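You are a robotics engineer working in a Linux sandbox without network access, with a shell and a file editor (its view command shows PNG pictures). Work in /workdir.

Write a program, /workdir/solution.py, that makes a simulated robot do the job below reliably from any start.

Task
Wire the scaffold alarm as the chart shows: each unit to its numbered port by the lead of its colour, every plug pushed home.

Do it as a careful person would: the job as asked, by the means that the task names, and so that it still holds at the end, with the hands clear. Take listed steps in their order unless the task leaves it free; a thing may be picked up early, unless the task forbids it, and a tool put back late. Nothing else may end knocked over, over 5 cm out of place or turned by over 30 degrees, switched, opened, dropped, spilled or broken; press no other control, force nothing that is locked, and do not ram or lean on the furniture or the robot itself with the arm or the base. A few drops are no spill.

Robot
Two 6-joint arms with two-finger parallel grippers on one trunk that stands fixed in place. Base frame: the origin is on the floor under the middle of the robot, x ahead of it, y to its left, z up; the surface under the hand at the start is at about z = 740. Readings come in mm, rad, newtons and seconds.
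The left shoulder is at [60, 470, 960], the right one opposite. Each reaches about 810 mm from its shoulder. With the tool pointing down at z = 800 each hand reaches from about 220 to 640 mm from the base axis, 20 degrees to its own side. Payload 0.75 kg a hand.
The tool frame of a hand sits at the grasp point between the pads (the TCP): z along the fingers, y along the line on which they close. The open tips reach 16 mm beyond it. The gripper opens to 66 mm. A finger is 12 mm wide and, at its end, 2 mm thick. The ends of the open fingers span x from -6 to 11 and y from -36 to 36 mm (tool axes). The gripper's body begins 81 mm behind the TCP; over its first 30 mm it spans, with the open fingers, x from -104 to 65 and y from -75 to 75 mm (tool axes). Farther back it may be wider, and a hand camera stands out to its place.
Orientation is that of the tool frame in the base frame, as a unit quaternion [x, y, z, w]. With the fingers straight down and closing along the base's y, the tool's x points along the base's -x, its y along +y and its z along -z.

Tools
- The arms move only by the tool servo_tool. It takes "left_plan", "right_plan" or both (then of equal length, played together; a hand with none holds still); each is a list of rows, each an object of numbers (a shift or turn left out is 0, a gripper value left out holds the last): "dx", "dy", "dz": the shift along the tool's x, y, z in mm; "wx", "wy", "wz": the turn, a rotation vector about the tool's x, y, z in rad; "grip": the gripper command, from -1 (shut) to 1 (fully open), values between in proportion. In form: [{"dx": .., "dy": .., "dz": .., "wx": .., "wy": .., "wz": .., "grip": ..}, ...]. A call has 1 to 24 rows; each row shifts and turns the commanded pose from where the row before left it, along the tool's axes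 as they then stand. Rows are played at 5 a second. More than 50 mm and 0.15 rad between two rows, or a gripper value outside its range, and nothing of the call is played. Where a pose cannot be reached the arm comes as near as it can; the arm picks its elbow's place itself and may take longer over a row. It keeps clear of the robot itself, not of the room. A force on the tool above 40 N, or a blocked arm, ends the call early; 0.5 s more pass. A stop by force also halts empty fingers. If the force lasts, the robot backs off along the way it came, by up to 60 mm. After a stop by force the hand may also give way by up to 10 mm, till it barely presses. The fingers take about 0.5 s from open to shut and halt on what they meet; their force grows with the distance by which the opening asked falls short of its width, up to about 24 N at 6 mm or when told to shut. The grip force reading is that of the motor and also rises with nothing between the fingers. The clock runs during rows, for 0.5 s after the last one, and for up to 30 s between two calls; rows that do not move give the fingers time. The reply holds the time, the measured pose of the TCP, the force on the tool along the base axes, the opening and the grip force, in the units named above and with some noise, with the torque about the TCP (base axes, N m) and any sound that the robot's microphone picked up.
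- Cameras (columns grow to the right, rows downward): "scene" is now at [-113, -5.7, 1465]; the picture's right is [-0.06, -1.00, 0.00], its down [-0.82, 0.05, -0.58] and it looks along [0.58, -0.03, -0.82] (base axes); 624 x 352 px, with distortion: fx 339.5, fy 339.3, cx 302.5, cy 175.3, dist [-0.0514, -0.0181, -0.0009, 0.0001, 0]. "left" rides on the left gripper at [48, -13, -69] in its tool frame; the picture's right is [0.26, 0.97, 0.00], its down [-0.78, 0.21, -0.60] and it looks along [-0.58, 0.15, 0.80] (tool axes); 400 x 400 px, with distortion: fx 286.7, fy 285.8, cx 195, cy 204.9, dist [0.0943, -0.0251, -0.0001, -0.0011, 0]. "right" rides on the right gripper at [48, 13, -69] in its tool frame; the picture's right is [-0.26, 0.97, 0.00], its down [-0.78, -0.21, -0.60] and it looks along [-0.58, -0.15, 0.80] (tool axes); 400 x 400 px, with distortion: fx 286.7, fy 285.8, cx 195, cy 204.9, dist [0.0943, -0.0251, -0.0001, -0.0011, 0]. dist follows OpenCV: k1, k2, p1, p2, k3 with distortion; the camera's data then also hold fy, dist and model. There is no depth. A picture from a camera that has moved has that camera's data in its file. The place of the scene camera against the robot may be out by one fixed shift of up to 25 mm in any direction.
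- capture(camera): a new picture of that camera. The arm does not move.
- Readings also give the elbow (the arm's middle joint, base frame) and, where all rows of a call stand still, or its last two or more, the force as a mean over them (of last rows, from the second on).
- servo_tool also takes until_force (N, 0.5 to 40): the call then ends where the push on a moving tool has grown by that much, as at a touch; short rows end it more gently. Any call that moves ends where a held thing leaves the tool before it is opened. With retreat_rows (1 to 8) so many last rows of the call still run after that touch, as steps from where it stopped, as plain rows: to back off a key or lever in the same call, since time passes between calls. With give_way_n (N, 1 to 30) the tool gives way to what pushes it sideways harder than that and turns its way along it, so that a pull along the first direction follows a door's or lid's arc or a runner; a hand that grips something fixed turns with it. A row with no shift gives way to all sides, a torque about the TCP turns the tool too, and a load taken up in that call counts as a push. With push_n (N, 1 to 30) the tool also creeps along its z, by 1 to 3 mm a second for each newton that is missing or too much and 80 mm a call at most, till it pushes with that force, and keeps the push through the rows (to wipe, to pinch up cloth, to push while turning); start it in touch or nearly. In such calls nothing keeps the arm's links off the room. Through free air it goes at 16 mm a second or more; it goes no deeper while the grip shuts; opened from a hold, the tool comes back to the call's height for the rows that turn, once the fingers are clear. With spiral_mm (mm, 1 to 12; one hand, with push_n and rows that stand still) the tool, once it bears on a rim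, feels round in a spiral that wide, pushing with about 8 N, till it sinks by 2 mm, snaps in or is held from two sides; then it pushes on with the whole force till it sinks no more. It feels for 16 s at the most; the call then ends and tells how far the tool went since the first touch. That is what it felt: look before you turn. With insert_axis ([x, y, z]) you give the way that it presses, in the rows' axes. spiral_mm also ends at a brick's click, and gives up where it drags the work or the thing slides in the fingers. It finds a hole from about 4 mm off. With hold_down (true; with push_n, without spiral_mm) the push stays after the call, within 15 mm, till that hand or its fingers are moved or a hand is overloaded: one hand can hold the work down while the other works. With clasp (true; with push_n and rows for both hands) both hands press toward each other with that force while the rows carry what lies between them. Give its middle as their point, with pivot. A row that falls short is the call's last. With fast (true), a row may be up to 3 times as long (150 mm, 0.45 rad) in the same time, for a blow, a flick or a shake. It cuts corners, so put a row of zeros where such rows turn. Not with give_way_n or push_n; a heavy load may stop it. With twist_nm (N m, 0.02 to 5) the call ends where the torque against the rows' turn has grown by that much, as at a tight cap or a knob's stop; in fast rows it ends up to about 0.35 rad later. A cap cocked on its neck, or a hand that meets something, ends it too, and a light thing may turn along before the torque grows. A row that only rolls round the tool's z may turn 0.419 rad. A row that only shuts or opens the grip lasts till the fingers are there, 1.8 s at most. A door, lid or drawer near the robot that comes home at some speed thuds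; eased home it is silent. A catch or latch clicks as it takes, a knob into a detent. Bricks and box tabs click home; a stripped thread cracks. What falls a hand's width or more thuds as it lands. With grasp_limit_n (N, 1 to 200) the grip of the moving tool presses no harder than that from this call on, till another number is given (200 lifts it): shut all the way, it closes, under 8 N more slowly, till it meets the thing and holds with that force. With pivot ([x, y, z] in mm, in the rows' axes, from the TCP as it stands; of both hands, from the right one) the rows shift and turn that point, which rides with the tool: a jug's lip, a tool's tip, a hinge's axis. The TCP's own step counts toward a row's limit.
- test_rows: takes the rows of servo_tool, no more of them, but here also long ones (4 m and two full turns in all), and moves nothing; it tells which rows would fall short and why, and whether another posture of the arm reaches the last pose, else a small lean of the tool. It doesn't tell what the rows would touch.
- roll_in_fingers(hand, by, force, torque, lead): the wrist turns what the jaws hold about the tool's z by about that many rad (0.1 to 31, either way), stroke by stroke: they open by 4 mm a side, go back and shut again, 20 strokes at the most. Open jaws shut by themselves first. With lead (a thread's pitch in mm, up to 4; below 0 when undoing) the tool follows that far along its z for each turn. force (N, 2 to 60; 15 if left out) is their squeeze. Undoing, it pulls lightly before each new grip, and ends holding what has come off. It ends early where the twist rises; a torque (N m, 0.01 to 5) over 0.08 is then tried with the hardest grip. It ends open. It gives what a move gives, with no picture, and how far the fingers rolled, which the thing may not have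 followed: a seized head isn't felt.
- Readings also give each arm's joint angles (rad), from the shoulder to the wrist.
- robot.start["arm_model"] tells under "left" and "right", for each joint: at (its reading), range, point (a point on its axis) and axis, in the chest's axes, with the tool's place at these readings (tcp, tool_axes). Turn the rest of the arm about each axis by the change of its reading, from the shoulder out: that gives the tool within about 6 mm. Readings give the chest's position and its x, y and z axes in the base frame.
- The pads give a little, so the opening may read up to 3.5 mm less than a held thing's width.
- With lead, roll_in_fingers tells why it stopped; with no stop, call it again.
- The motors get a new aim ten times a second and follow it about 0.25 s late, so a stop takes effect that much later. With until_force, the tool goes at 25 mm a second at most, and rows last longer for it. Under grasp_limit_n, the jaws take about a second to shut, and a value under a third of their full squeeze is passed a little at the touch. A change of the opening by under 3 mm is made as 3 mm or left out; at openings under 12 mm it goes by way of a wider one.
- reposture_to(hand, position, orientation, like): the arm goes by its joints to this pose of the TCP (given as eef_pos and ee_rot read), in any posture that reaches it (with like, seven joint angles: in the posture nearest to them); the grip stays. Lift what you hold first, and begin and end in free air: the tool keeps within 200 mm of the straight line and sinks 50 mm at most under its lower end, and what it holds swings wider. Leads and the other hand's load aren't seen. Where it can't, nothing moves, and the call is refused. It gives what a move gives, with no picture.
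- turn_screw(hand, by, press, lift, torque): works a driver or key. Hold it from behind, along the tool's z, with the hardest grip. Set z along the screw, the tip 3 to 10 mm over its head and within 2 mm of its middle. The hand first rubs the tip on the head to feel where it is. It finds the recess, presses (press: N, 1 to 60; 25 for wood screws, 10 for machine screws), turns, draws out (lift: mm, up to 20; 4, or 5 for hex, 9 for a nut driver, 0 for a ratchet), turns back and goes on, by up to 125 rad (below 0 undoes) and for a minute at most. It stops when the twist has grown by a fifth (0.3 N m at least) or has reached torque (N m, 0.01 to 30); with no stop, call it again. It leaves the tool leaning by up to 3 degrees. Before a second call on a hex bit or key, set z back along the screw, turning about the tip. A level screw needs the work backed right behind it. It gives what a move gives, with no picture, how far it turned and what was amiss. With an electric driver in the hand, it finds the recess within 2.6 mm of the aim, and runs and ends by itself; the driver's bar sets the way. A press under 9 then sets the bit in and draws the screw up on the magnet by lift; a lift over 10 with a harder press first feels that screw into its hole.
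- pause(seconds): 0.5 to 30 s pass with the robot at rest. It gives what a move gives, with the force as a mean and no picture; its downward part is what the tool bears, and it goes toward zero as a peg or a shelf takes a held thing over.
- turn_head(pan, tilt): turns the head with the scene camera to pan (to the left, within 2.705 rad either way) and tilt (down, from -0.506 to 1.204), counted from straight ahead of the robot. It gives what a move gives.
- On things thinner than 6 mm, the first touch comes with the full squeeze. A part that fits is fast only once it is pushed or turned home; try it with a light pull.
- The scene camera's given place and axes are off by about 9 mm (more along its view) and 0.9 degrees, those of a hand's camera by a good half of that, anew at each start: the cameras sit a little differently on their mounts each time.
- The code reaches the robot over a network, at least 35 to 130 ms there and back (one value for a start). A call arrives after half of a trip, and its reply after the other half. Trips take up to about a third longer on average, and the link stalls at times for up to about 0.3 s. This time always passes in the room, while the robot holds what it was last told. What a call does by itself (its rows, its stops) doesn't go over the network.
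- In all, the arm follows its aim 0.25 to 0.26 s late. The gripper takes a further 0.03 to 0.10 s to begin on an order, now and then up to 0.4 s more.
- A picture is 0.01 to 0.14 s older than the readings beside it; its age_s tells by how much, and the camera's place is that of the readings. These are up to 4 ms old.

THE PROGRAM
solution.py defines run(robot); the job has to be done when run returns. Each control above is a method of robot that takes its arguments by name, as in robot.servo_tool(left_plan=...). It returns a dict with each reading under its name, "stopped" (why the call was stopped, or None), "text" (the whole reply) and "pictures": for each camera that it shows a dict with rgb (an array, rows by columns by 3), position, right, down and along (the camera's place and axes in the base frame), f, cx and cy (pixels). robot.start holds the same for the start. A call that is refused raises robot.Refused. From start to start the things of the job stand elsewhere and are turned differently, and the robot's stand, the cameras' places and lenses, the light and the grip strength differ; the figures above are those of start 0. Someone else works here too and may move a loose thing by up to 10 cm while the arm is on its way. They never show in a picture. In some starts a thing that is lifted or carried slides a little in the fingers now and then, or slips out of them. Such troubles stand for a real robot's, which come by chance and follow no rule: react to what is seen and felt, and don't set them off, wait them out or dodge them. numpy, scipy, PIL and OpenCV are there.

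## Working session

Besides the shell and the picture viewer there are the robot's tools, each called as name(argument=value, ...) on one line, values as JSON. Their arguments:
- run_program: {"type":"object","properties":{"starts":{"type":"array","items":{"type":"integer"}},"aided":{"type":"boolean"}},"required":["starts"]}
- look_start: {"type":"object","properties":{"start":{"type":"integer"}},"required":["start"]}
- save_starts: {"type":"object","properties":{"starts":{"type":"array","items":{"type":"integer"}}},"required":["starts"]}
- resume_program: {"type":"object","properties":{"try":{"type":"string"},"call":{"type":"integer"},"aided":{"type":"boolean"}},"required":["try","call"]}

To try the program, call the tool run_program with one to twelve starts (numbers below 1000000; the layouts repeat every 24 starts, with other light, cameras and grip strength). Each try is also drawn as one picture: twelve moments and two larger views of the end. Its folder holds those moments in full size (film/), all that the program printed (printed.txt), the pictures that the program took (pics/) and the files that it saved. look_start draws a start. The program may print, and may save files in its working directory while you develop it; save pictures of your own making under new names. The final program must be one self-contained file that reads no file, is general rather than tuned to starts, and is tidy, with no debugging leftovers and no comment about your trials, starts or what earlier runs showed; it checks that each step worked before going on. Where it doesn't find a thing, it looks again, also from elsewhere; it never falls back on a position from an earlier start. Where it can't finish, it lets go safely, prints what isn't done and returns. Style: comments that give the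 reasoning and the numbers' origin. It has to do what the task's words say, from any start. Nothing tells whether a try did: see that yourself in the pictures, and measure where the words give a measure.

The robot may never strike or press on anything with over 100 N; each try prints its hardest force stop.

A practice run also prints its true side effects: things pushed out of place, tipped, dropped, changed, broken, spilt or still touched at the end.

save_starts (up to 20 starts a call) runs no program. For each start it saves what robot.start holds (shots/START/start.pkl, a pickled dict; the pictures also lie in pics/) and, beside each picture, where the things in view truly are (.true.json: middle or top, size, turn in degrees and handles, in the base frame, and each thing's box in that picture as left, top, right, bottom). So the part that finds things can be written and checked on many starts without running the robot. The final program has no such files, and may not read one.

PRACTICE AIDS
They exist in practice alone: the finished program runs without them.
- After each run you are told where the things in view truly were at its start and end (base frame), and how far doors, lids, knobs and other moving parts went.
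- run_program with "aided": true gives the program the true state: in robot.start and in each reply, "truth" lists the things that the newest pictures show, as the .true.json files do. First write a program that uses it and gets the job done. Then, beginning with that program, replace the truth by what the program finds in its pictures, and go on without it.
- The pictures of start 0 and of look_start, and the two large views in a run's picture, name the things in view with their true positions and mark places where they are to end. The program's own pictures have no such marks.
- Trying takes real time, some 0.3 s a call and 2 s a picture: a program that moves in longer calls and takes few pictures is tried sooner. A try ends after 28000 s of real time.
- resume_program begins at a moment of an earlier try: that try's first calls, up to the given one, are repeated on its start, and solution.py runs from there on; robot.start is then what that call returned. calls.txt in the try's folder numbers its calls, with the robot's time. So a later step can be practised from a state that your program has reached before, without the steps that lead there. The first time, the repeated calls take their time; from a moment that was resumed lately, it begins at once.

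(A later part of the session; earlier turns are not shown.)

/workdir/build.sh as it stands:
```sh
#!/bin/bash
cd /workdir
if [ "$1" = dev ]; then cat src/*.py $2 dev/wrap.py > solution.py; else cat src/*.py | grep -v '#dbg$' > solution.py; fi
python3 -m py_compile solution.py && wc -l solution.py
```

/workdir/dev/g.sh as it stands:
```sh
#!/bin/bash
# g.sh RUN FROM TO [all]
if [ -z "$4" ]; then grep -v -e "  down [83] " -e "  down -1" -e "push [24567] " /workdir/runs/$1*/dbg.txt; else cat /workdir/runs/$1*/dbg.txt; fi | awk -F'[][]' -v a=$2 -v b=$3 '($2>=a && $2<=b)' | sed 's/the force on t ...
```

```bash
cd /workdir; cat src/g_job.py
```

```text
# ---------------------------------------------------------------------------------------------
# The job

TABLE_Z = 740.0

# Poses for the left hand (the right one's are mirrored).  The first looks at the units from a safe
# height; the others see sockets from many sides, which is what tells the wrist's errors apart.
CALIBRATION_POSES = [(-170, 290, 190, 0, 0.2, 0), (-120, 350, 120, -0.6, 0.35, 0), (-95, 285, 75, 0, 0.35, 0),
                     (-120, 190, 130, 0.65, 0.35, 0), (-95, 100, 70, 0, 0.45, 0), (-100, 10, 80, 0, 0.45, -0.2),
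                     (-120, 170, 115, -0.8, 0.35, 0)]
# Looking along the row from 170 mm up, a picture shows the table's whole depth and 200 mm of its length.
SWEEP_POSES = [(-140, y, 170, -np.pi / 2, 0, 0) for y in (130, 280, 430, 590)]

# A socket's funnel catches a pin 1.7 mm off.  These offsets in y and z are tried in turn: the camera
# tells the pin's height less well than its place to the side, and the soft arm leaves it 1 mm low.
PECKS = [(0, 1), (0, 3), (0, -1), (0, 1), (2, 1), (-2, 1), (0, 5), (0, -3)]
# The pin's depth, the push and the rocking across it, step by step.  A pin slides in freely for 3 mm
# and snaps at 5 to 25 N.  It wedges at a slant of 5 degrees, which 2 mm at the fingers give it, so
# a plug that doesn't go is rocked, with enough force to overcome the joints' friction.
PUSHES = [(2, 0, 0), (4, 3, 0), (5, 7, 0), (6, 12, 0), (7, 18, 0), (8, 22, 7), (9, 24, 11), (9, 29, 11), (9, 29, 14), (9, 35, 11)]
PRESSES = [(10, 0), (18, 7), (22, 7)]
PULLS = [(-8, 0), (-15, 7), (-22, 10), (-28, 10), (-34, 12)]
# The round in which it is rocked, sideways and up: mostly in the plane in which it pivots.
ROCKING = np.array([(0, 0, -1), (0, 0, -1), (0, 0.6, 0), (0, 0, 1), (0, 0, 1), (0, -0.6, 0), (0, 0, 0)])
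# The cords of finished leads arch up to 80 mm over the table; a plug is carried over them.
CARRY_HEIGHT = 105.0
# A lead takes two attempts if all goes well, and is left after this many.
MOST_ATTEMPTS = 14


class Job:
    def __init__(self, robot):
        self.robot = robot
        self.calibration = Calibration(TABLE_Z)
        self.bench = Bench(self.calibration)
        self.arms = [Arm(robot, index, self.calibration) for index in (0, 1)]
        # The arm that is over the table, and the plug that it holds, in tool axes.
        self.busy = None
        self.held = None
        self.attempts = dict.fromkeys(CHART, 0)
        self.failures = dict.fromkeys(SOCKETS, 0)
        self.pressed = set()

    # -- getting about

    def park(self, arm):
        """Put a hand up in front of its shoulder, out of the head camera's view of the row."""
        origin, site = self.calibration.site()
        pose = np.r_[(np.array([300, 400 * arm.side, TABLE_Z + 260]) - origin) @ site, 0, 0, 0]
        way = way_to(arm, self.bench, pose, 130, arm.opening) if arm is self.busy else [pose]
        try:
            if way and not arm.astray:
                arm.move(*way, step=45)
        except Failed as failure:
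            print("Going by the joints instead:", failure)
            way = None
        if arm.astray or not way:
            arm.start_over(pose)
        self.busy = None

    def travel(self, arm, goal, height, opening=None, step=40.0):
        """Only one arm is over the table at a time."""
        if self.busy not in (None, arm):
            self.park(self.busy)
        self.busy = arm
        way = way_to(arm, self.bench, goal, height, max(arm.opening, opening or 0))
        if way is None:
            raise Failed(f"no clear way for the {arm.name} hand")
        arm.move(*way, step=step, opening=opening)

    def visit(self, arm, pose):
        """Take the open hand to about this pose for a look; False if it can't go there."""
        pose = arm.easiest(pose, np.arange(0, 150, 20), np.arange(-0.3, 0.31, 0.1), np.arange(0, 0.5, 0.1))
        if pose is None or self.bench.clearance(pose[None], 66.0)[0] < 8:
            return False
        try:
            self.travel(arm, pose, 70, 66.0)
        except Failed as failure:
            print("Another view is needed:", failure)
            self.let_go()
            return False
        return True

    # -- looking

    def locate_row(self):
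        for arm in self.arms:
            self.park(arm)
        for pan, tilt in ((0.0, 0.85), (0.3, 0.75), (-0.3, 0.75), (0.0, 1.0)):
            self.robot.turn_head(pan=pan, tilt=tilt)
            row, quality = find_row(View(self.robot.capture(camera="scene")["pictures"]["scene"]), TABLE_Z)
            print('row', row, quality)  #dbg
            if quality > 0.5:
                return self.calibration.set_row(*row)
        raise Failed("the row of units was not found")

    def calibrate(self, arm):
        """Sight sockets from all calibration poses; if they don't fit together, begin anew a little aside."""
        for aside in (0 * X, -20 * X - 35 * Y + 10 * Z, -10 * X + 35 * Y + 20 * Z):
            values, sightings, counted = self.calibration.values.copy(), list(self.calibration.sightings), 0
            for pose in CALIBRATION_POSES:
                if self.visit(arm, arm.mirrored(shifted(pose, aside))):
                    view = arm.look()
                    if counted < 2 and align_row(view) < 0.45:
                        continue
                    sockets = find_sockets(view, SOCKETS, 12)
                    self.calibration.add(arm, arm.joints, view, sockets)
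                    counted += len(sockets)
            print('calibrated', arm.name, counted, round(self.calibration.miss, 2), self.calibration.values[:4], np.concatenate(self.calibration.of(arm)) * ([1e3] * 6 + [1] * 3 + [1e3] * 3))  #dbg
            if counted >= 10 and self.calibration.miss < 0.8:
                return
            self.calibration.values, self.calibration.sightings = values, sightings
        raise Failed(f"the {arm.name} arm could not be calibrated")

    def observe(self, arm, least=CLEAR_LIKENESS):
        view = arm.look()
        view.paint = paint_maps(view)
        self.bench.take_in(view, least)
        return view

    def survey(self, spot, yaw, least=CLEAR_LIKENESS):
        """A view along yaw with spot between the open fingers, from the nearer hand that can give one."""
        pose = np.r_[spot[:2] - 90 * frame(yaw)[:2, 0], 140, yaw, 0, 0]
        for arm in sorted(self.arms, key=lambda arm: np.linalg.norm(arm.from_shoulder(pose)) - 150 * (arm is self.busy)):
            if self.visit(arm, pose):
                return self.observe(arm, least)
        return None

    def search(self, colour):
        """Look for a lead's missing plugs: where one should be, then from other sides and farther
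        off, then again for anything faintly like one, and at last everywhere."""
        spots = grid([-60, -180], np.arange(-540, 541, 180))
        for end in self.bench.seated.intersection(CHART[colour]):
            spots = spots[np.linalg.norm(spots - SOCKETS[end][:2], axis=1) < LEAD_LENGTH + 90]
        for least, count in ((CLEAR_LIKENESS, 12), (FAINT_LIKENESS, 3), (CLEAR_LIKENESS - 0.07, 3 * len(spots))):
            done = set()
            while self.bench.missing(colour) and len(done) < count:
                trace = self.bench.trace(colour)
                views = {(*spot, yaw) for spot in (trace.place[:2], *spots) for yaw in (-np.pi / 2, 0.0, np.pi / 2)}
                view = min(views - done, key=lambda view: np.linalg.norm(view[:2] - trace.place[:2]) + 80 * abs(wrap(view[2] - trace.yaw)))
                done.add(view)
                self.survey(np.array(view[:2]), view[2], least)
                print('   search', colour, np.round(view, 1), least, [(p.place[:2].round().tolist(), round(np.degrees(p.yaw)), round(float(p.likeness), 2)) for p in self.bench.loose[colour]])  #dbg
        if self.bench.missing(colour):
            # What the fingers once missed may have been a plug after all.
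            self.bench.misses = []

    def inspect(self):
        """Look at every filled socket.  Gives the best sight and the gap of each plug that isn't seen to be home."""
        unsure, side = {socket: [] for socket in self.bench.seated}, self.busy.side if self.busy else 1
        for socket in sorted(unsure, key=lambda socket: -side * SOCKETS[socket][1]):
            # Seen along the row, a gap at the face lies across the picture.
            inward = -np.copysign(np.pi / 2, SOCKETS[socket][1] + self.calibration.values[1])
            for yaw, ahead in ((inward, 0), (inward, 70), (inward / 2, 0), (0.0, 0)):
                view = self.survey(SOCKETS[socket] - 55 * X - ahead * frame(yaw)[:, 0], yaw) if socket in unsure else None
                for other, (plug, gap) in socket_gaps(view, self.bench.seated).items() if view else ():
                    print('   inspect', other, round(float(plug.likeness), 2), round(-plug.place[0] - BODY_HALF[0], 1), round(gap, 1))  #dbg
                    if other in unsure:
                        unsure[other].append((plug, gap))
                        gaps = [gap for plug, gap in unsure[other] if plug.likeness > FAINT_LIKENESS]
                        # Half the limit will do from one picture.
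                        if gaps and np.median(gaps) < HOME_GAP * min(len(gaps) / 2 + 0.1, 1):
                            del unsure[other]
        return {socket: max(sights, key=lambda sight: sight[0].likeness) for socket, sights in unsure.items() if sights}

    # -- handling

    def options(self, plug, socket):
        """The ways to deal with a plug, the best first.  After failures the order is shaken up, so
        that the same thing isn't tried again."""
        options = options_for(self.arms, self.bench, plug, socket)
        shake = np.random.default_rng(self.failures[socket]).random(len(options)) * min(self.failures[socket], 3) * 0.4
        options = [option._replace(cost=option.cost + more + 0.15 * (option.arm is not self.busy)) for option, more in zip(options, shake)]
        return sorted(options, key=lambda option: option.cost)

    def approach(self, plug, socket):
        """Go over a plug and look at it from close by, till the best way to take it begins where
        the hand is.  Gives the plug as it lies now, that way, and the last view."""
        looked = view = None
        for _ in range(4):
            for option in self.options(plug, socket)[:40]:
                hover = option.arm.unwound(hover_poses(option.grasp[None])[0])
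                change = hover - option.arm.pose()
                if looked is not option.arm or np.linalg.norm(change[:3]) > 25 or np.any(np.abs(change[3:]) > [0.45, 0.3, 0.3]):
                    if way_to(option.arm, self.bench, hover, 65, max(option.arm.opening, WAY_OPENING)):
                        break
                elif option.arm.may_go(option.grasp):
                    return plug, option, view
                print('   may not', np.degrees(option.grasp[3:]).round())  #dbg
            else:
                self.bench.lose(plug)
                raise Failed(f"the {plug.colour} plug can't be taken where it lies")
            print('PLUG', plug.colour, socket, plug.place.round(), round(np.degrees(plug.yaw)), round(float(plug.likeness), 2), option.arm.name, 'cost', round(option.cost, 2), 'yaw, tilt, roll', np.degrees(option.grasp[3:]).round(), 'rest', option.rest, 'DRAG' * option.drag)  #dbg
            self.travel(option.arm, hover, 65, WAY_OPENING)
            looked = option.arm
            # Only this view counts now.
            plug.likeness = 0.0
            view = self.observe(looked)
            near = [seen for seen in self.bench.loose[plug.colour] if seen is not plug and np.linalg.norm(seen.place - plug.place) < 60]
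            if plug in self.bench.loose[plug.colour]:
                self.bench.lose(plug)
            if not near:
                self.bench.misses.append(plug)
                raise Failed(f"the {plug.colour} plug is no longer where it was")
            plug = min(near, key=lambda seen: np.linalg.norm(seen.place - plug.place))
            print('   seen', plug.place.round(1), round(np.degrees(plug.yaw)), round(float(plug.likeness), 2), plug.axes[2].round(2))  #dbg
        raise Failed(f"the {plug.colour} plug doesn't show clearly")

    def line_up(self, arm, plug, down, opening):
        """Bring the fingertips over a pose at a plug, till the readings agree with it."""
        axes = descent_axes(plug, down)
        arm.move(shifted(down, 30 * axes[:, 2]), opening=opening, step=20)
        for height in (17, 21, 17, 21, 17):
            arm.move(shifted(down, height * axes[:, 2]), step=8)
            off = (arm.pose() - down)[:3] @ axes
            print('   above', height, off.round(1))  #dbg
            if height == 17 and np.all(np.abs(off[:2]) < [4, 2.5]):
                break

    def lower(self, arm, plug, down, gaps):
        """Lower the fingers round a plug through these heights over a pose, to a light touch at the
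        most.  Gives the height at which the readings then put their tips."""
        free, up = arm.force()[2], descent_axes(plug, down)[:, 2]
        for gap in gaps:
            arm.move(shifted(down, gap * up), step=8, free=gap > 5)
            height, load = (arm.pose() - down)[:3] @ up, arm.force()[2] - free
            print('   down', gap, ((arm.pose() - down)[:3] @ frame(down[3])).round(1), round(load))  #dbg
            if gap < 5 and height > gap + 1.5 and load > 3.5:
                break
        # Fingers that rub hard on the table jam as they close.
        if load > 8:
            arm.relax()
        # On a cord the tips stop at 4 mm, on a plug at 12.
        if height > max(7.5, 0 if plug.hangs() else plug.place[2] - 3):
            raise Failed(f"the fingers didn't get down beside the {plug.colour} plug")
        return height

    def drag(self, arm, plug, grasp):
        """Take a plug by its cord, and draw it along the table towards the open middle."""
        self.line_up(arm, plug, grasp, GRASP_OPENING + 4)
        self.lower(arm, plug, grasp, (8, 3, -1, -4))
        arm.grip(0.0)
        shift = np.clip([-120 - grasp[0], np.clip(grasp[1], -480, 480) - grasp[1], 4], -70, 70)
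        self.bench.lose(plug)
        arm.move(shifted(grasp, shift), step=15, free=False)
        print('   dragged', arm.opening, shift); arm.look()  #dbg
        plug.place = plug.place + shift
        self.release(arm, 0 * X)

    def pick(self, arm, plug, grasp, view, attempt):
        """Take a plug a little behind its middle, which keeps the fingers off the face.  Where a cord or
        a neighbour is in the way, they come down elsewhere and slide there along the table."""
        on_table, opening, heading = not plug.hangs(), grasp_opening(grasp[3] - plug.yaw), frame(plug.yaw)[:, 0]
        # After failures other places are liked best, as the picture may not show what is in the way.
        liked = (-3, -6, -27, 0)[attempt % 4]
        along, narrow = landing(arm, self.bench, view, plug, grasp, liked) if on_table else (max(liked, -6), opening)
< truncated lines 259-363 >
...r[1:] - aside) < 1.7 or near[0] < -4.5:
                break
        lag = arm.joints_for(self.pin_pose(socket, angles, -2, aside)[None])[0] - arm.aim
        arm.heard("snap")
        outcome, places, leeway = "jammed", [], 3.3 + PIN_TIP * abs(self.slant(angles[0]))
        for depth, force, rocking in (step for step in PUSHES if step[1] <= most):
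            self.work(arm, self.pin_pose(socket, angles, depth, aside), lag, force, rocking)
            if "snap" in arm.sounds:
                if not arm.reply["stopped"]:
                    self.work(arm, self.pin_pose(socket, angles, PIN_LENGTH, aside), lag, min(force, 22), 0)
                break
            places.append(self.pin_place(arm, socket))
            gain = places[-1] - places[0]
            # In the hole the first three steps gain 2 to 5 mm, on the face next to nothing.
            if len(places) == 3 and (gain[0] < 1.3 or places[-1][0] > PIN_LENGTH - 0.5):
                outcome = "missed" if -2 < places[-1][0] < 6 else "misjudged"
                if outcome == "misjudged":
                    self.learn_from_touch(arm, socket)
                break
            if np.linalg.norm(gain[1:]) > leeway:
                outcome = "slid"
                break
            if len(places) == 3:
                # With its pin in the hole, the plug pivots level between the fingers as the hand goes on.
                self.held = self.held.pivoted(GRIP_POINT, self.slant(angles[0]) * Y)
        # A plug that was creeping in may snap at the last moment.
        arm.relax()
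        return "home" if arm.heard("snap") else outcome

    def pull(self, arm):
        """Draw the held plug out of its socket.  It wedges on the way out as it does on the way in."""
        pose = arm.pose()
        lag = arm.lags_at(pose).mean(0)
        for force, rocking in PULLS:
            self.work(arm, shifted(pose, -4 * X), lag, force, rocking)
            if self.held.on(*arm.tool()).pin()[0] < 1:
                break
        arm.relax()
        if self.held.on(*arm.tool()).pin()[0] > 1:
            raise Failed(f"the {self.held.colour} plug is stuck")

    def bring(self, arm, socket):
        """Carry the held plug to a socket from above, so that it shoves no cord ahead of it."""
        self.travel(arm, self.pin_pose(socket, self.pin_angles(arm, socket), -17), CARRY_HEIGHT, step=30)

    def shed(self, arm, socket):
        """Rid the plug's front of a cord that it may have brought along: back away till the cord has
        sprung back, come again from above, and wipe down the face past the socket."""
        angles = self.pin_angles(arm, socket)
        arm.move(self.pin_pose(socket, angles, -80), step=20)
        arm.look()  #dbg
        self.bring(arm, socket)
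        arm.look()  #dbg
        wipe = np.array([self.pin_pose(socket, angles, depth, (0, z)) for depth, z in ((-17, 16), (-5, 16), (-5, -9), (-24, -9), (-17, 0))])
        if self.bench.clearance(wipe, arm.opening).min() > 2:
            arm.move(*wipe, step=12, free=False)

    def insert(self, arm, socket):
        self.bring(arm, socket)
        if socket in self.bench.proud:
            self.shed(arm, socket)
        self.bench.tried.add(socket)
        self.bench.proud.discard(socket)
        outcomes = Counter()
        while outcomes["jammed"] < 3 and outcomes["misjudged"] < 3 and outcomes["slid"] < 2:
            peck = outcomes["missed"] + outcomes["slid"] + outcomes["jammed"] // 2
            if peck >= len(PECKS):
                break
            self.check_held(arm)
            guess = self.held  #dbg
            # Three misses suggest that the plug has turned in the fingers; a coloured one shows that plainly.
            trust = 0.3 if peck == 3 and self.held.colour in HUES else 1.0
            self.held = fit_held(arm.look(0.0), self.held.on(*arm.tool()), trust).within(*arm.tool())
            print('   held', arm.opening, 'pin', ((self.held.pin() - guess.pin()) @ guess.axes).round(1), 'pitch', round(np.degrees(np.arcsin(self.held.axes[:, 0] @ guess.axes[:, 2]))), round(float(self.held.likeness), 2), 'grip', ((GRIP_POINT - self.held.place) @ self.held.axes).round(1)); note(self.held, guess, socket)  #dbg
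            angles = self.pin_angles(arm, socket)
            # A hard push would snap the plug in even on a cord, so that is kept for a second go.
            outcome = self.push(arm, socket, angles, PECKS[peck], np.inf if outcomes["jammed"] else 30)
            print('   ' + outcome, np.degrees(angles).round())  #dbg
            if outcome == "home":
                self.bench.seated.add(socket)
                self.held = None
                return self.release(arm, -X)
            outcomes[outcome] += 1
            if outcome in ("jammed", "slid"):
                self.pull(arm)
            arm.move(self.pin_pose(socket, angles, -8), self.pin_pose(socket, angles, -17), step=8, free=False)
            if outcome == "jammed" and outcomes[outcome] == 1:
                self.shed(arm, socket)
        raise Failed(f"the {self.held.colour} plug didn't go into {socket}")

    def press_home(self, plug, socket):
        """Push a plug that stands proud farther in.  The fingers take its boot, which is round however
        the plug is rolled; at a tilt of 21 degrees their front edges lie flat against its body."""
        choices = [(cost + abs(tilt - 0.37), arm, tilt, roll) for arm in self.arms
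                   for tilt, roll, cost in zip(TILTS, *insert_options(arm, self.bench, socket, TILTS))]
        cost, arm, *angles = min(choices, key=lambda choice: choice[0])
        if not np.isfinite(cost):
            raise Failed(f"no hand gets at {socket}")
        pose = np.r_[plug.place + (BOOT_END - 1) * plug.axes[:, 0], 0.0, angles]
        self.travel(arm, hover_poses(pose[None])[0], CARRY_HEIGHT, GRASP_OPENING)
        self.line_up(arm, plug, pose, GRASP_OPENING)
        self.lower(arm, plug, pose, (8, 3, 0))
        arm.grip(0.0)
        print('   boot', socket, arm.name, np.degrees(angles).round(), arm.opening); arm.look()  #dbg
        if arm.opening < 3:
            raise Failed(f"the fingers missed the plug in {socket}")
        pose = arm.pose()
        lag = arm.lags_at(pose).mean(0)
        for force, rocking in PRESSES:
            arm.press(shifted(pose, 2 * X), lag, GRIP_POINT, force * X + rocking * ROCKING @ frame(0.0, 0.0, pose[5]).T)
            print('   press', force, (arm.pose() - pose)[:3].round(1), arm.force().round(), arm.sounds)  #dbg
        arm.relax()
        print('   relaxed', (arm.pose() - pose)[:3].round(1), arm.force().round(), arm.sounds)  #dbg
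        self.release(arm, -X)

    def release(self, arm, away):
        """Open, and draw the fingers out along their own plane before leaving in the given direction."""
        if self.held:
            self.bench.lose(self.held.on(*arm.tool()))
            self.held = None
        arm.grip(RELEASE_OPENING)
        pose = arm.pose()
        up = frame(pose[3], 0.0, pose[5])[:, 2]
        arm.move(shifted(pose, 20 * up + 8 * away), shifted(pose, 20 * up + 40 * away + 20 * Z), step=15)

    def put_down(self, arm, rest):
        axes = hand_axes(*rest[3:])
        lowest = min((self.held.corners() - GRIP_POINT) @ axes[2])
        rest = np.r_[rest[:2], max(rest[2], -lowest) + 1, rest[3:]]
        self.travel(arm, shifted(rest, 14 * Z), 45, step=25)
        arm.move(rest, step=8, free=False)
        print('   put down', self.held.on(*arm.tool()).place.round())  #dbg
        self.release(arm, 0 * X)

    def let_go(self, socket=None):
        """After a failure: lay down what is held, on its way to socket or else where it is, open the
        hand and lift it clear."""
        arm = self.busy
        try:
            if self.held and arm.opening > NARROWEST_HOLD:
                pose, turned = arm.pose(), np.pi * (self.held.axes[0, 0] > 0)
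                rest = np.r_[min(pose[0], -85), pose[1], 7, pose[3:5], 0]
                if socket:
                    spots = resting_spots(self.arms, self.bench, self.held.on(*arm.tool()), socket)
                    better, cost = resting_pose(arm, self.bench, spots, turned, np.clip(self.held.pitch * np.cos(turned), 0, 0.6))
                    rest = better if np.isfinite(cost) else rest
                self.put_down(arm, rest)
        except Failed as failure:
            print("Letting go where the hand is:", failure)
        try:
            if self.held or arm and arm.pose()[2] < 45:
                self.release(arm, -X * (arm.pose()[0] > -60))
        except Failed as failure:
            print("The hand is not clear yet:", failure)
        if arm and arm.astray:
            self.park(arm)

    # -- the order of work

    def next_lead(self):
        """A plug that is about to be buried goes first, then a lead's second end.  Else it is the lead
        nearest the row, so that none is dragged over another, unless it would bar the way to the next
        port or to a loose plug.  What is left for later gets buried, so only many failures put a lead back."""
        def cost(colour):
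            sockets, plugs = self.bench.open_sockets(colour), self.bench.loose[colour] or [self.bench.trace(colour)]
            nearness, urgent = np.mean([plug.place[0] for plug in plugs]), any(map(self.bench.threatened, plugs))
            barring = sum(hindrance(self.arms, self.bench, socket) for socket in sockets if socket in PORT_Y)
            barring += 6 * any(map(self.bench.overhangs, sockets))
            failures = max(sum(self.failures[socket] for socket in sockets) - 4, 0)
            return 500 * len(sockets) - 700 * urgent - nearness + 150 * barring + 200 * failures

        leads = [colour for colour in CHART if self.bench.open_sockets(colour) and self.attempts[colour] < MOST_ATTEMPTS]
        return min(leads, key=cost) if leads else None

    def next_end(self, colour):
        """The easier of a lead's loose plugs, and its socket: left plug to left socket, right to right."""
        plugs = sorted(self.bench.loose[colour], key=lambda plug: plug.place[1])
        sockets = sorted(self.bench.open_sockets(colour), key=lambda socket: SOCKETS[socket][1])
        if len(plugs) == 1:
            sockets.sort(key=lambda socket: np.linalg.norm(SOCKETS[socket] - plugs[0].place))

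        ends = list(zip(plugs, sockets))
        costs = [min([option.cost for option in self.options(*end)], default=50) for end in ends]

        def cost(index):
            # A stiff cord shoves the other plug, who knows where, as its ends come together; that is
            # the worse, the harder that one is to take as it is.
            (plug, socket), (twin, _) = ends[index], ends[index - 1]
            shove = max(np.linalg.norm(twin.place - plug.place) - np.linalg.norm(twin.place - SOCKETS[socket]), 0)
            return self.failures[socket] + costs[index] + shove / 100 * (1 + min(costs[index - 1], 4)) - 3 * self.bench.threatened(plug)

        return ends[min(range(len(ends)), key=cost)]

    def connect(self, colour):
        """Bring one plug of this lead a step on: into its socket, or to where it can be taken there from."""
        socket = self.bench.open_sockets(colour)[0]
        self.attempts[colour] += 1
        try:
            self.search(colour)
            if not self.bench.open_sockets(colour):
                return
            if not self.bench.loose[colour]:
                # Three such searches are enough.
                self.attempts[colour] += MOST_ATTEMPTS // 3
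                raise Failed(f"no {colour} plug is to be seen")
            plug, socket = self.next_end(colour)
            plug, option, view = self.approach(plug, socket)
            if option.drag:
                self.failures[socket] += 1
                return self.drag(option.arm, plug, option.grasp)
            self.pick(option.arm, plug, option.grasp, view, self.failures[socket])
            if option.rest is None:
                self.bench.tow(colour, cord_end(socket))
                self.insert(option.arm, socket)
            else:
                self.bench.tow(colour, option.rest)
                self.put_down(option.arm, option.rest)
        except Failed as failure:
            print("Trying again:", failure)
            self.failures[socket] += 1
            # A plug that is caught on another cord isn't carried any farther.
            self.let_go(None if isinstance(failure, Hindered) else socket)

    def mend(self, socket, plug, gap):
        """Deal with what was seen at a filled socket; False if all is well there.  A tug on its cord
        can draw a plug out by 2 mm while it stays latched, so it is pressed first.  One that stands
        proud even then has something under it, and is taken out again."""
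        # An empty socket scores under 0.2.  Where pictures leave it open, the snap is trusted.
        empty, plain = plug.likeness < 0.3, plug.likeness > FAINT_LIKENESS
        if plain and gap > HOME_GAP and socket not in self.pressed:
            self.pressed.add(socket)
            try:
                self.press_home(plug, socket)
            except Failed as failure:
                print(f"Pressing the plug in {socket} ended early:", failure)
                self.let_go()
        elif empty or plain and gap > PROUD_GAP:
            print(f"The plug in {socket} is not home.")
            self.bench.reopen(socket, plug)
            self.pressed.discard(socket)
        else:
            return False
        return True

    def prepare(self):
        self.locate_row()
        for arm in self.arms if self.calibration.values[1] > 0 else self.arms[::-1]:
            self.calibrate(arm)
            for pose in SWEEP_POSES:
                if self.visit(arm, arm.mirrored(pose)):
                    self.observe(arm)
        print('swept', {c: [(p.place[:2].round().tolist(), round(np.degrees(p.yaw)), round(float(p.likeness), 2)) for p in ps] for c, ps in self.bench.loose.items()})  #dbg
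        for colour in CHART:
            if not self.bench.loose[colour]:
                self.search(colour)

    def wire(self):
        """Plug in all leads, then look them over, and mend what a tug on a cord has undone."""
        for _ in range(6):
            while colour := self.next_lead():
                self.connect(colour)
            if not any([self.mend(socket, *sight) for socket, sight in self.inspect().items()]):
                break


def run(robot):
    job = Job(robot)
    try:
        job.prepare()
        job.wire()
    except (Failed, robot.Refused) as failure:
        print("Giving up:", failure)
    try:
        if job.held:
            job.let_go()
        if job.busy:
            job.park(job.busy)
    except (Failed, robot.Refused) as failure:
        print("The hand could not be put away:", failure)
    missing = [f"{colour} into {socket}" for colour in CHART for socket in job.bench.open_sockets(colour)]
    print("Not done: " + ", ".join(missing) if missing else "All sixteen plugs are home.")
```

resume_program(try="026_start741", call=746)

```text
start 741: the program ran to its end; ended at 1243 s after 63 calls; force stops 2, the hardest at 40 N; side effects: none; picture: runs/027_start741/film.png
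truly, at the start (base frame, mm): red lead middle [521.0, 314.0, 743.0]; red plug middle [523.0, 495.0, 746.0], turned -44.0 degrees; red plug middle [518.0, 131.0, 746.0], turned 37.0 degrees; white lead middle [351.0, 290.0, 743.0]; white plug middle [357.0, 472.0, 746.0], turned -47.0 degrees; white plug middle [345.0, 108.0, 746.0], turned -50.0 degrees; orange lead middle [500.0, 240.0, 744.0]; orange plug middle [511.0, 422.0, 746.0], turned -56.0 degrees; orange plug middle [520.0, 59.0, 746.0], turned 80.0 degrees; blue lead middle [423.0, 242.0, 743.0]; blue plug middle [408.0, 423.0, 746.0], turned -39.0 degrees; blue plug middle [438.0, 61.0, 746.0], turned -41.0 degrees; green lead middle [386.0, -205.0, 743.0]; green plug middle [376.0, -23.0, 746.0], turned -42.0 degrees; green plug middle [396.0, -386.0, 746.0], turned -45.0 degrees; purple lead middle [486.0, -125.0, 743.0]
truly, at the end (base frame, mm): red lead middle [466.0, 302.0, 759.0]; red plug middle [536.0, 435.0, 777.0], turned 96.0 degrees; red plug middle [536.0, 176.0, 776.0], turned -92.0 degrees; white lead middle [467.0, 233.0, 769.0]; white plug middle [536.0, 370.0, 777.0], turned 106.0 degrees; white plug middle [537.0, 104.0, 776.0], turned 90.0 degrees; orange lead middle [446.0, 215.0, 758.0]; orange plug middle [537.0, 305.0, 776.0], turned 90.0 degrees; orange plug middle [536.0, 140.0, 776.0], turned -21.0 degrees; blue lead middle [453.0, 136.0, 756.0]; blue plug middle [536.0, 240.0, 776.0], turned 90.0 degrees; blue plug middle [536.0, 32.0, 775.0], turned 103.0 degrees; green lead middle [452.0, -40.0, 763.0]; green plug middle [536.0, 68.0, 777.0], turned -102.0 degrees; green plug middle [536.0, -140.0, 777.0], turned -5.0 degrees; purple lead middle [447.0, -126.0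, 758.0]
[58] Result {}
[61] Parked [-255.36 -454.77  254.35    0.     -0.03   -0.  ]
[62] Visited [-144.68 -131.64  167.75    1.56   -0.01   -0.  ]
[62] Giving up: end
[63] All sixteen plugs are home.
[63] cpu 4 pics 9
```

```bash
cd /workdir; ls runs | tail -3; dev/g.sh 027 0 999 all | cut -c1-220; cat dev/snap.py; tail -40 solution.py
```

```text
026_start742
026_start743
027_start741
[4]    above 17 [ 0.7 -2.9 15.1]
[5]    above 21 [-1.1 -1.  19.1]
[6]    above 17 [-0.7 -1.  16.1]
[7]    down 8 [0.6 3.3 7.7] 0
[8]    down 3 [0.6 0.7 2.7] 0
[9]    down 0 [-0.3 -1.2 -0.2] -1
[10]    boot BATTERY left [ 16. -30.] 5.0
[12]    press 10 [0.5 0.5 0.4] [-17.  -0.  -2.] 
[13]    press 18 [1.3 0.9 1.3] [-24.  -2.  -5.] 
[14]    press 22 [1.5 0.9 1.4] [-25.  -2.  -3.] 
[15]    relaxed [1.2 1.  1.3] [-5. -1. -2.] 
[20]    above 17 [ 3.9 -0.5 20.9]
[21]    down 8 [ 2.8 -6.5  8.3] 0
[22]    down 3 [ 1.3 -2.8  3.3] -1
[23]    down 0 [ 1.  -1.3  0.2] -1
[24]    boot SIREN left [24. 36.] 5.0
[26]    press 10 [ 0.4 -0.2  0.5] [-22.   5.  -0.] 
[27]    press 18 [1.9 0.5 2. ] [-18.   0.  -0.] 
[28]    press 22 [2.  0.9 1.5] [-25.   3.  -1.] 
[29]    relaxed [1.6 0.9 1.5] [ 0. -1. -2.] 
[34]    above 17 [ 0.6  0.2 17.9]
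[35]    down 8 [-0.   0.7  7.1] -1
[36]    down 3 [0.2 0.4 4. ] 0
[37]    down 0 [0.3 0.5 0.6] 0
[38]    boot port 4 left [24. -6.] 5.3
[40]    press 10 [0.3 0.3 0.8] [-8. -4. -1.] 
[41]    press 18 [1.8 1.8 1.2] [-20.   1.  -2.] 
[42]    press 22 [1.8 1.7 1. ] [-23.   0.  -2.] 
[43]    relaxed [1.3 1.  0.9] [ 6. -8. -2.] 
[47]    inspect SIREN 0.75 -0.8 -0.1
[47]    inspect BEACON 0.88 -0.3 0.7
[47]    inspect BATTERY 0.9 -1.2 -0.6
[49]    inspect SIREN 0.85 -0.6 -0.2
[49]    inspect port 1 0.97 -0.0 0.6
[49]    inspect BEACON 0.91 -0.6 -0.2
[49]    inspect KEYPAD 0.93 -0.2 0.4
[49]    inspect BATTERY 0.97 -1.2 -0.8
[51]    inspect port 1 0.97 0.0 -0.4
[51]    inspect port 4 1.0 0.3 -0.1
[51]    inspect port 2 0.96 0.5 0.3
[51]    inspect port 3 0.78 0.2 -0.2
[51]    inspect KEYPAD 0.97 -0.2 -0.6
[51]    inspect port 5 0.93 1.2 1.0
[51]    inspect port 6 0.98 0.7 0.4
[53]    inspect port 8 1.01 1.4 0.8
[53]    inspect port 1 0.98 0.2 -0.4
[53]    inspect port 4 0.97 0.4 -0.2
[53]    inspect port 2 0.94 0.6 0.0
[53]    inspect port 3 0.77 0.1 -0.6
[53]    inspect port 7 1.0 1.0 0.4
[53]    inspect port 5 0.93 1.4 0.8
[53]    inspect port 6 0.97 0.6 -0.0
[56]    inspect port 8 0.99 0.2 -0.3
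[56]    inspect CAMERA 1.07 0.0 -0.5
[56]    inspect MOTION 0.98 0.8 0.5
[56]    inspect port 4 1.01 0.7 0.4
[56]    inspect port 7 1.02 0.3 -0.1
[56]    inspect port 5 0.96 1.0 0.8
[56]    inspect port 6 0.96 0.2 -0.3
[58]    inspect CAMERA 1.02 -0.5 0.0
[58]    inspect MOTION 1.01 0.3 0.9
[58]    inspect LAMP 0.87 0.2 -0.0
[58]    inspect GATE 0.94 -0.8 -0.3
[58] Result {}
[61] Parked [-255.36 -454.77  254.35    0.     -0.03   -0.  ]
[62] Visited [-144.68 -131.64  167.75    1.56   -0.01   -0.  ]
[62] Giving up: end
[63] All sixteen plugs are home.
[63] cpu 4 pics 9
"""usage: snap.py RUN CALL 'code using job' -> solution.py that resumes the job's state after that call"""
import sys,os,pickle,base64,glob,subprocess,cv2,numpy as np
run,N,code=sys.argv[1],int(sys.argv[2]),sys.argv[3]
d=glob.glob(f'/workdir/runs/{run}*')[0]
cache=f'{d}/snap{N}.pkl'
if not os.path.exists(cache):
    L=pickle.load(open(d+'/log.pkl','rb'))
    for n,k,r in L['calls']:
        for p in (r.get('pictures') or {}).values(): p['rgb']=cv2.imdecode(p['rgb'],1)
    os.chdir('/tmp')
    G={'OFFLINE':True}
    exec(open(d+'/solution.py').read(),G)
    jobs=[];init=G['Job'].__init__
    def grab(s,r): jobs.append(s);init(s,r)
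    G['Job'].__init__=grab
    class Stop(BaseException): pass
    aims={}
    class R:
        start=L['start'];i=0
        class Refused(Exception): pass
        def __getattr__(s,n):
            def f(**k):
                if s.i>=N: raise Stop
                m,kk,r=L['calls'][s.i];s.i+=1
                assert m==n,(s.i,m,n)
                for a in jobs[0].arms: aims[a.name]=a.aim.copy()
                return r
            return f
    try: G['run'](R())
    except Stop: pass
    j=jobs[0];P=lambda p:p and (p.colour,p.place,p.axes,float(p.likeness))
    st=dict(L['start']);st['pictures']={k:{**p,'rgb':np.zeros((2,2,3))} for k,p in st['pictures'].items()}
    S=dict(start=st,cal=j.calibration.values,arms=[(aims[a.name],a.lags,{k:v for k,v in a.reply.items() if k!='pictures'}) for a in j.arms],
           busy=j.busy and j.busy.index,held=P(j.held),seated=j.bench.seated,tried=j.bench.tried,
           loose={c:[P(p) for p in ps] for c,ps in j.bench.loose.items()},traces={c:[P(p) for p in ps] for c,ps in j.bench.traces.items()},
           attempts=j.attempts,failures=j.failures,snaps=getattr(j,'snaps',[24,24,18,24]))
    pickle.dump(S,open(cache,'wb'))
blob=base64.b64encode(open(cache,'rb').read()).decode()
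open('/tmp/resume.py','w').write(f'''
import pickle, base64
_S = pickle.loads(base64.b64decode("{blob}"))
def _prepare(job):
    job.calibration.values = _S['cal']
    for arm, (aim, lags, reply) in zip(job.arms, _S['arms']):
        arm.read(reply); arm.aim, arm.lags, arm.sounds = aim, lags, ''
    job.busy = None if _S['busy'] is None else job.arms[_S['busy']]
    job.held = _S['held'] and Plug(*_S['held'])
    job.bench.seated, job.bench.tried, job.attempts, job.failures, _ = _S['seated'], _S['tried'], _S['attempts'], _S['failures'], _S['snaps']
    job.bench.loose = {{c: [Plug(*p) for p in ps] for c, ps in _S['loose'].items()}}
    job.bench.traces = {{c: [Plug(*p) for p in ps] for c, ps in _S['traces'].items()}}
    arm = job.busy
    globals().update(job=job, arm=arm)
    exec(_CODE, globals())
_CODE = {code!r}
Job.prepare = _prepare
_init = Job.__init__
def _resumed(job, robot):
    robot.start = _S['start']; _init(job, robot)
Job.__init__ = _resumed
''')
subprocess.run(['/workdir/build.sh','dev','/tmp/resume.py'])


# ---- development logging
import pickle, time
np.set_printoptions(precision=2, suppress=True, linewidth=170)
_VIEWS, _CALLS = [], []
_run, _look = run, Arm.look
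def _logged_look(self, *a, **k):
    v = _look(self, *a, **k)
    _VIEWS.append(dict(call=len(_CALLS), arm=self.name, place=v.place.copy(), axes=v.axes.copy(), tool=self.tool(), opening=self.opening,
                       joints=self.joints.copy(), cal=self.calibration.values.copy(), pose=self.pose()))
    return v
Arm.look = _logged_look
class _Proxy:
    def __init__(s, r): s._r = r; s.start = r.start; s.Refused = r.Refused
    def __getattr__(s, n):
        f = getattr(s._r, n)
        def g(**k):
            r = f(**k); _CALLS.append((n, k, r)); return r
        return g
_print = print
_DBG = open('dbg.txt', 'w', buffering=1)
def print(*a, **k):
    _print(f'[{len(_CALLS)}]', *a, **k, file=_DBG)
    if isinstance(a[0], str) and a[0][:1].isupper() and a[0] != 'PLUG' or a[0] == 'cpu': _print(f'[{len(_CALLS)}]', *[str(x)[:110] for x in a], **k)
def note(held, guess, socket):
    _VIEWS[-1].update(held=(held.colour, held.place, held.axes), guess=(guess.place, guess.axes), socket=socket)
def run(robot):
    t = time.process_time()
    try: _run(_Proxy(robot))
    except Exception:
        import traceback; traceback.print_exc(file=_DBG); raise
    finally:
        print('cpu', round(time.process_time() - t), 'pics', len(_VIEWS))
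        if not globals().get('OFFLINE'):
            import io
            for n, k, r in _CALLS:
                for p in (r.get('pictures') or {}).values():
                    p['rgb'] = cv2.imencode('.png', np.asarray(p['rgb'], np.uint8))[1]
            pickle.dump(dict(start=robot.start, calls=_CALLS, views=_VIEWS), open('log.pkl', 'wb'))
```

View /workdir/runs/027_start741/film.png

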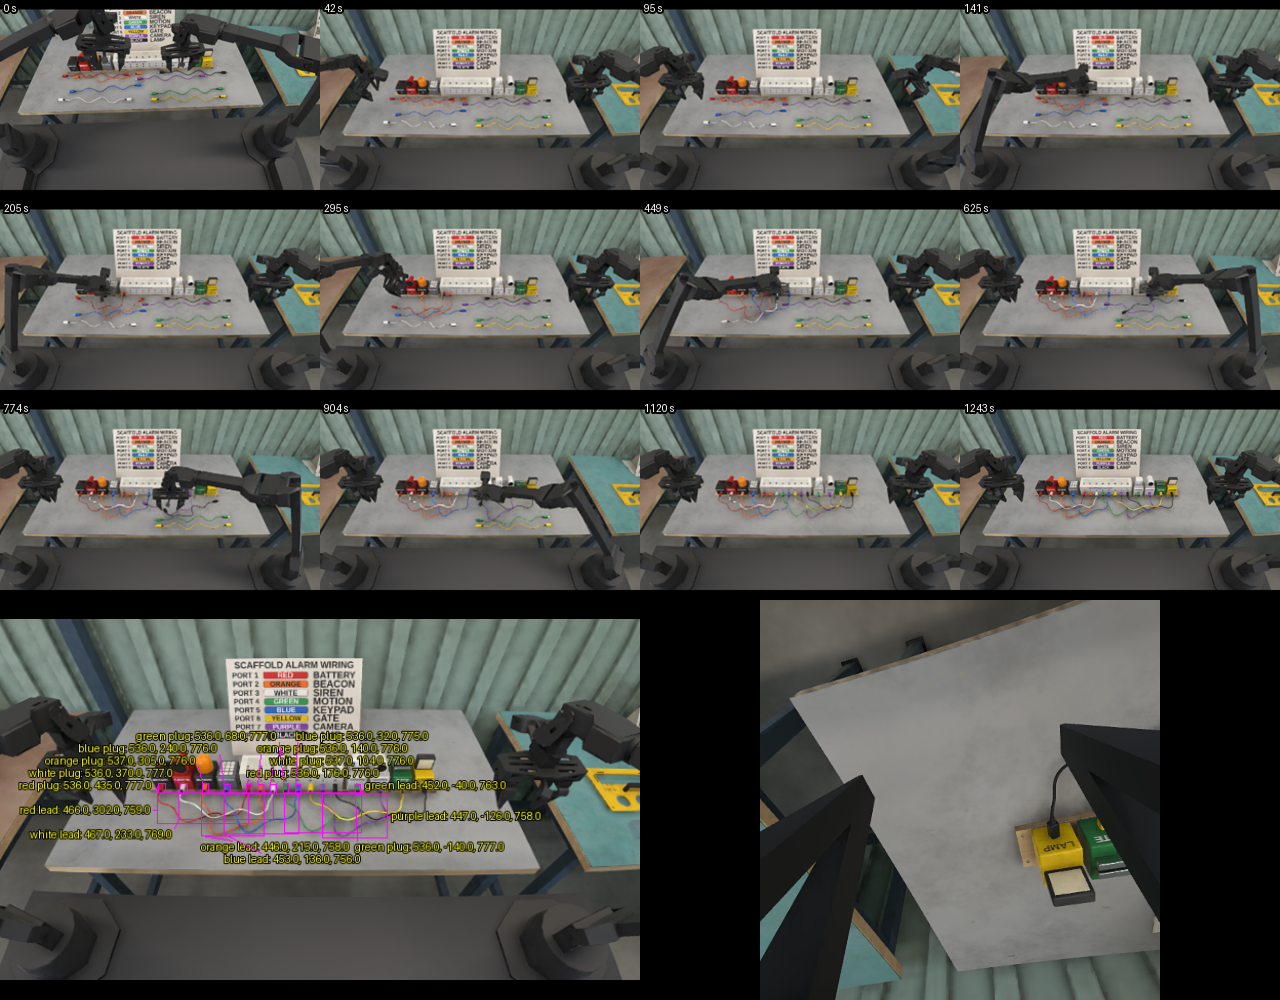

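```bash
cd /workdir; sed -n 255,368p src/g_job.py; cat build.sh
```

```text
        on_table, opening, heading = not plug.hangs(), grasp_opening(grasp[3] - plug.yaw), frame(plug.yaw)[:, 0]
        # After failures other places are liked best, as the picture may not show what is in the way.
        liked = (-3, -6, -27, 0)[attempt % 4]
        along, narrow = landing(arm, self.bench, view, plug, grasp, liked) if on_table else (max(liked, -6), opening)
        print('   landing', along, narrow)  #dbg
        first, down = shifted(grasp, along * heading), shifted(grasp, np.clip(along, -6, 0) * heading)
        self.line_up(arm, plug, first, narrow)
        height = self.lower(arm, plug, first, (8, 3, -1, -4) if on_table else (8, 3, 0))
        if np.any(first != down):
            arm.move(shifted(first, (height + 3) * Z), opening=opening + 3, step=8, free=False)
            arm.move(shifted(down, 5 * Z), step=6, free=False)
            print('   slid in', ((arm.pose() - down)[:3] @ frame(down[3])).round(1), arm.force().round()); arm.look()  #dbg
            height = self.lower(arm, plug, down, (2, -1, -4))
        arm.grip(0.0)
        if arm.opening < 7:
            self.bench.misses.append(plug)
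        # Where the tips touch the table, the height that is read for them is the readings' error.
        error = height if on_table and abs(height) < 3 else 0.0
        print('   width', arm.opening, 'F', arm.force().round())  #dbg
        if arm.opening > CLEAN_HOLD and abs(grasp[5]) < 0.35:
            # A cord beside the plug is caught too: close again above it.
            arm.grip(opening)
            arm.move(shifted(down, 12 * Z), step=8, free=False)
            arm.move(shifted(down, (5 + error) * Z), step=8, free=False)
            arm.grip(0.0)
            print('   width', arm.opening, 'F', arm.force().round())  #dbg
        if not NARROWEST_HOLD < arm.opening < WIDEST_HOLD:
            self.bench.lose(plug)
            raise Failed(f"the fingers didn't close on the {plug.colour} plug")
        self.bench.forget(plug)
        # Closing has centred the plug between the fingers and squared it up with them.
        turned = np.pi * (np.cos(plug.yaw - grasp[3]) < 0)
        place = Plug(plug.colour, plug.place + error * Z, plug.axes).within(*arm.tool()).place * [1, 0, 1]
        self.held = Plug(plug.colour, place, hand_axes(0.0, arm.pose()[4]).T @ frame(turned, perch(plug)))
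        if not on_table:
            self.pull(arm)
            arm.move(shifted(arm.pose(), -12 * X), step=8, free=False)
            return
        # A cord that lies over the plug's nose would be carried along, so the nose is drawn out first.
        nose = plug.place + np.outer(np.arange(0, PIN_TIP, 3), heading) + BODY_HALF[2] * Z
        back = shifted(arm.pose(), 3 * Z - 30 * heading)
        covered = along <= 0 and sample(clutter(view, plug), view.pixels(nose)).max() > 0.5
        if covered and np.isfinite(grasp_costs(arm, self.bench, back[None])[0]):
            width = arm.opening
            arm.move(back, step=10, free=False)
            print('   drawn back', arm.opening); arm.look()  #dbg
            if arm.opening > max(width + 0.5, CLEAN_HOLD):
                self.release(arm, 0 * X)
                raise Failed(f"a cord has got between the fingers and the {plug.colour} plug")
        if arm.opening > SQUARE_HOLD:
            # Held across its corners, it may roll square once it is off the table.
            arm.move(shifted(arm.pose(), 10 * Z), step=8, free=False)
            print('   lifted', arm.opening)  #dbg

    def check_held(self, arm):
        if arm.opening < NARROWEST_HOLD:
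            raise Failed(f"the {self.held.colour} plug has slipped out")

    def pin_pose(self, socket, angles, depth, aside=(0, 0)):
        """The pose with this tilt and roll that puts the held plug's pin that deep in socket."""
        axes = hand_axes(0.0, *angles)
        return np.r_[SOCKETS[socket] + np.r_[depth, aside] - axes @ (self.held.pin() - GRIP_POINT), 0.0, angles]

    def pin_place(self, arm, socket):
        return self.held.on(*arm.tool()).pin() - SOCKETS[socket]

    def slant(self, tilt):
        """How far the held plug's nose is up when the hand has this tilt."""
        return tilt - np.arctan2(self.held.axes[2, 0], -self.held.axes[0, 0])

    def pin_angles(self, arm, socket):
        """The tilt and roll for pushing the held plug into socket: level, if the row leaves room for that."""
        slants = np.radians([0, -2, 2, -4, 4, -7, 7, -10, 10, -14, 14])
        tilts = slants - self.slant(0.0)
        # The fingers may come 2.5 mm nearer to the face than was planned, when the hold was still unknown.
        rolls, costs = insert_options(arm, self.bench, socket, tilts, self.held.place + 2.5 * self.held.axes[:, 0])
        costs += np.abs(slants) / 0.05
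        behind, _, above = (GRIP_POINT - self.held.place) @ self.held.axes * [-1, 1, 1]
        if not (np.isfinite(costs.min()) and behind < 14 and above < 10 and arm.opening < SQUARE_HOLD):
            raise Failed(f"the {self.held.colour} plug sits badly in the fingers")
        return tilts[costs.argmin()], rolls[costs.argmin()]

    def work(self, arm, pose, lag, force, rocking):
        """Push or pull the held plug along the sockets' axis, rocking it meanwhile."""
        forces = force * X + rocking * ROCKING @ frame(0.0, 0.0, pose[5]).T
        try:
            arm.press(pose, lag, self.held.place, forces if rocking else forces[:1])
        except Failed:
            # With the joints' friction in the reading, a firm push may end at the robot's 40 N.
            self.check_held(arm)
        print('   work', force, rocking, self.held.on(*arm.tool()).pin().round(1), arm.force().round(), arm.sounds, (arm.reply["stopped"] or "")[:7])  #dbg

    def learn_from_touch(self, arm, socket):
        """The pin is on the face.  A picture tells a plug's direction much better than its distance,
        so what is believed of the held one is moved along the line of sight till it agrees."""
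        sight = self.held.place - arm.mount[0]
        self.held = self.held.on(sight * (0.7 - self.pin_place(arm, socket)[0]) / (arm.tool()[1] @ sight)[0], np.eye(3))

    def push(self, arm, socket, angles, aside, most):
        """Lead the pin to the socket and push it along its axis, up to the given force, till it snaps.
        Gives "home", "jammed", "missed", "misjudged" if the face is met much too early or too late, or
        "slid" if the hand moves across it, which a pin in the hole allows by 2.5 mm at most."""
        # Coming on in even steps keeps each joint on one side of its play.
        for _ in range(3):
            for depth in (-12, -6, -2):
                arm.move(self.pin_pose(socket, angles, depth, aside), step=8, free=depth < -3)
            print('   near', aside, self.pin_place(arm, socket).round(1), 'slant', round(np.degrees(self.slant(angles[0]))))  #dbg
            near = self.pin_place(arm, socket)
            if np.linalg.norm(near[1:] - aside) < 1.7 or near[0] < -4.5:
                break
        lag = arm.joints_for(self.pin_pose(socket, angles, -2, aside)[None])[0] - arm.aim
        arm.heard("snap")
        outcome, places, leeway = "jammed", [], 3.3 + PIN_TIP * abs(self.slant(angles[0]))
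        for depth, force, rocking in (step for step in PUSHES if step[1] <= most):
#!/bin/bash
cd /workdir
if [ "$1" = dev ]; then cat src/*.py $2 dev/wrap.py > solution.py; else cat src/*.py | grep -v '#dbg$' > solution.py; fi
python3 -m py_compile solution.py && wc -l solution.py
```

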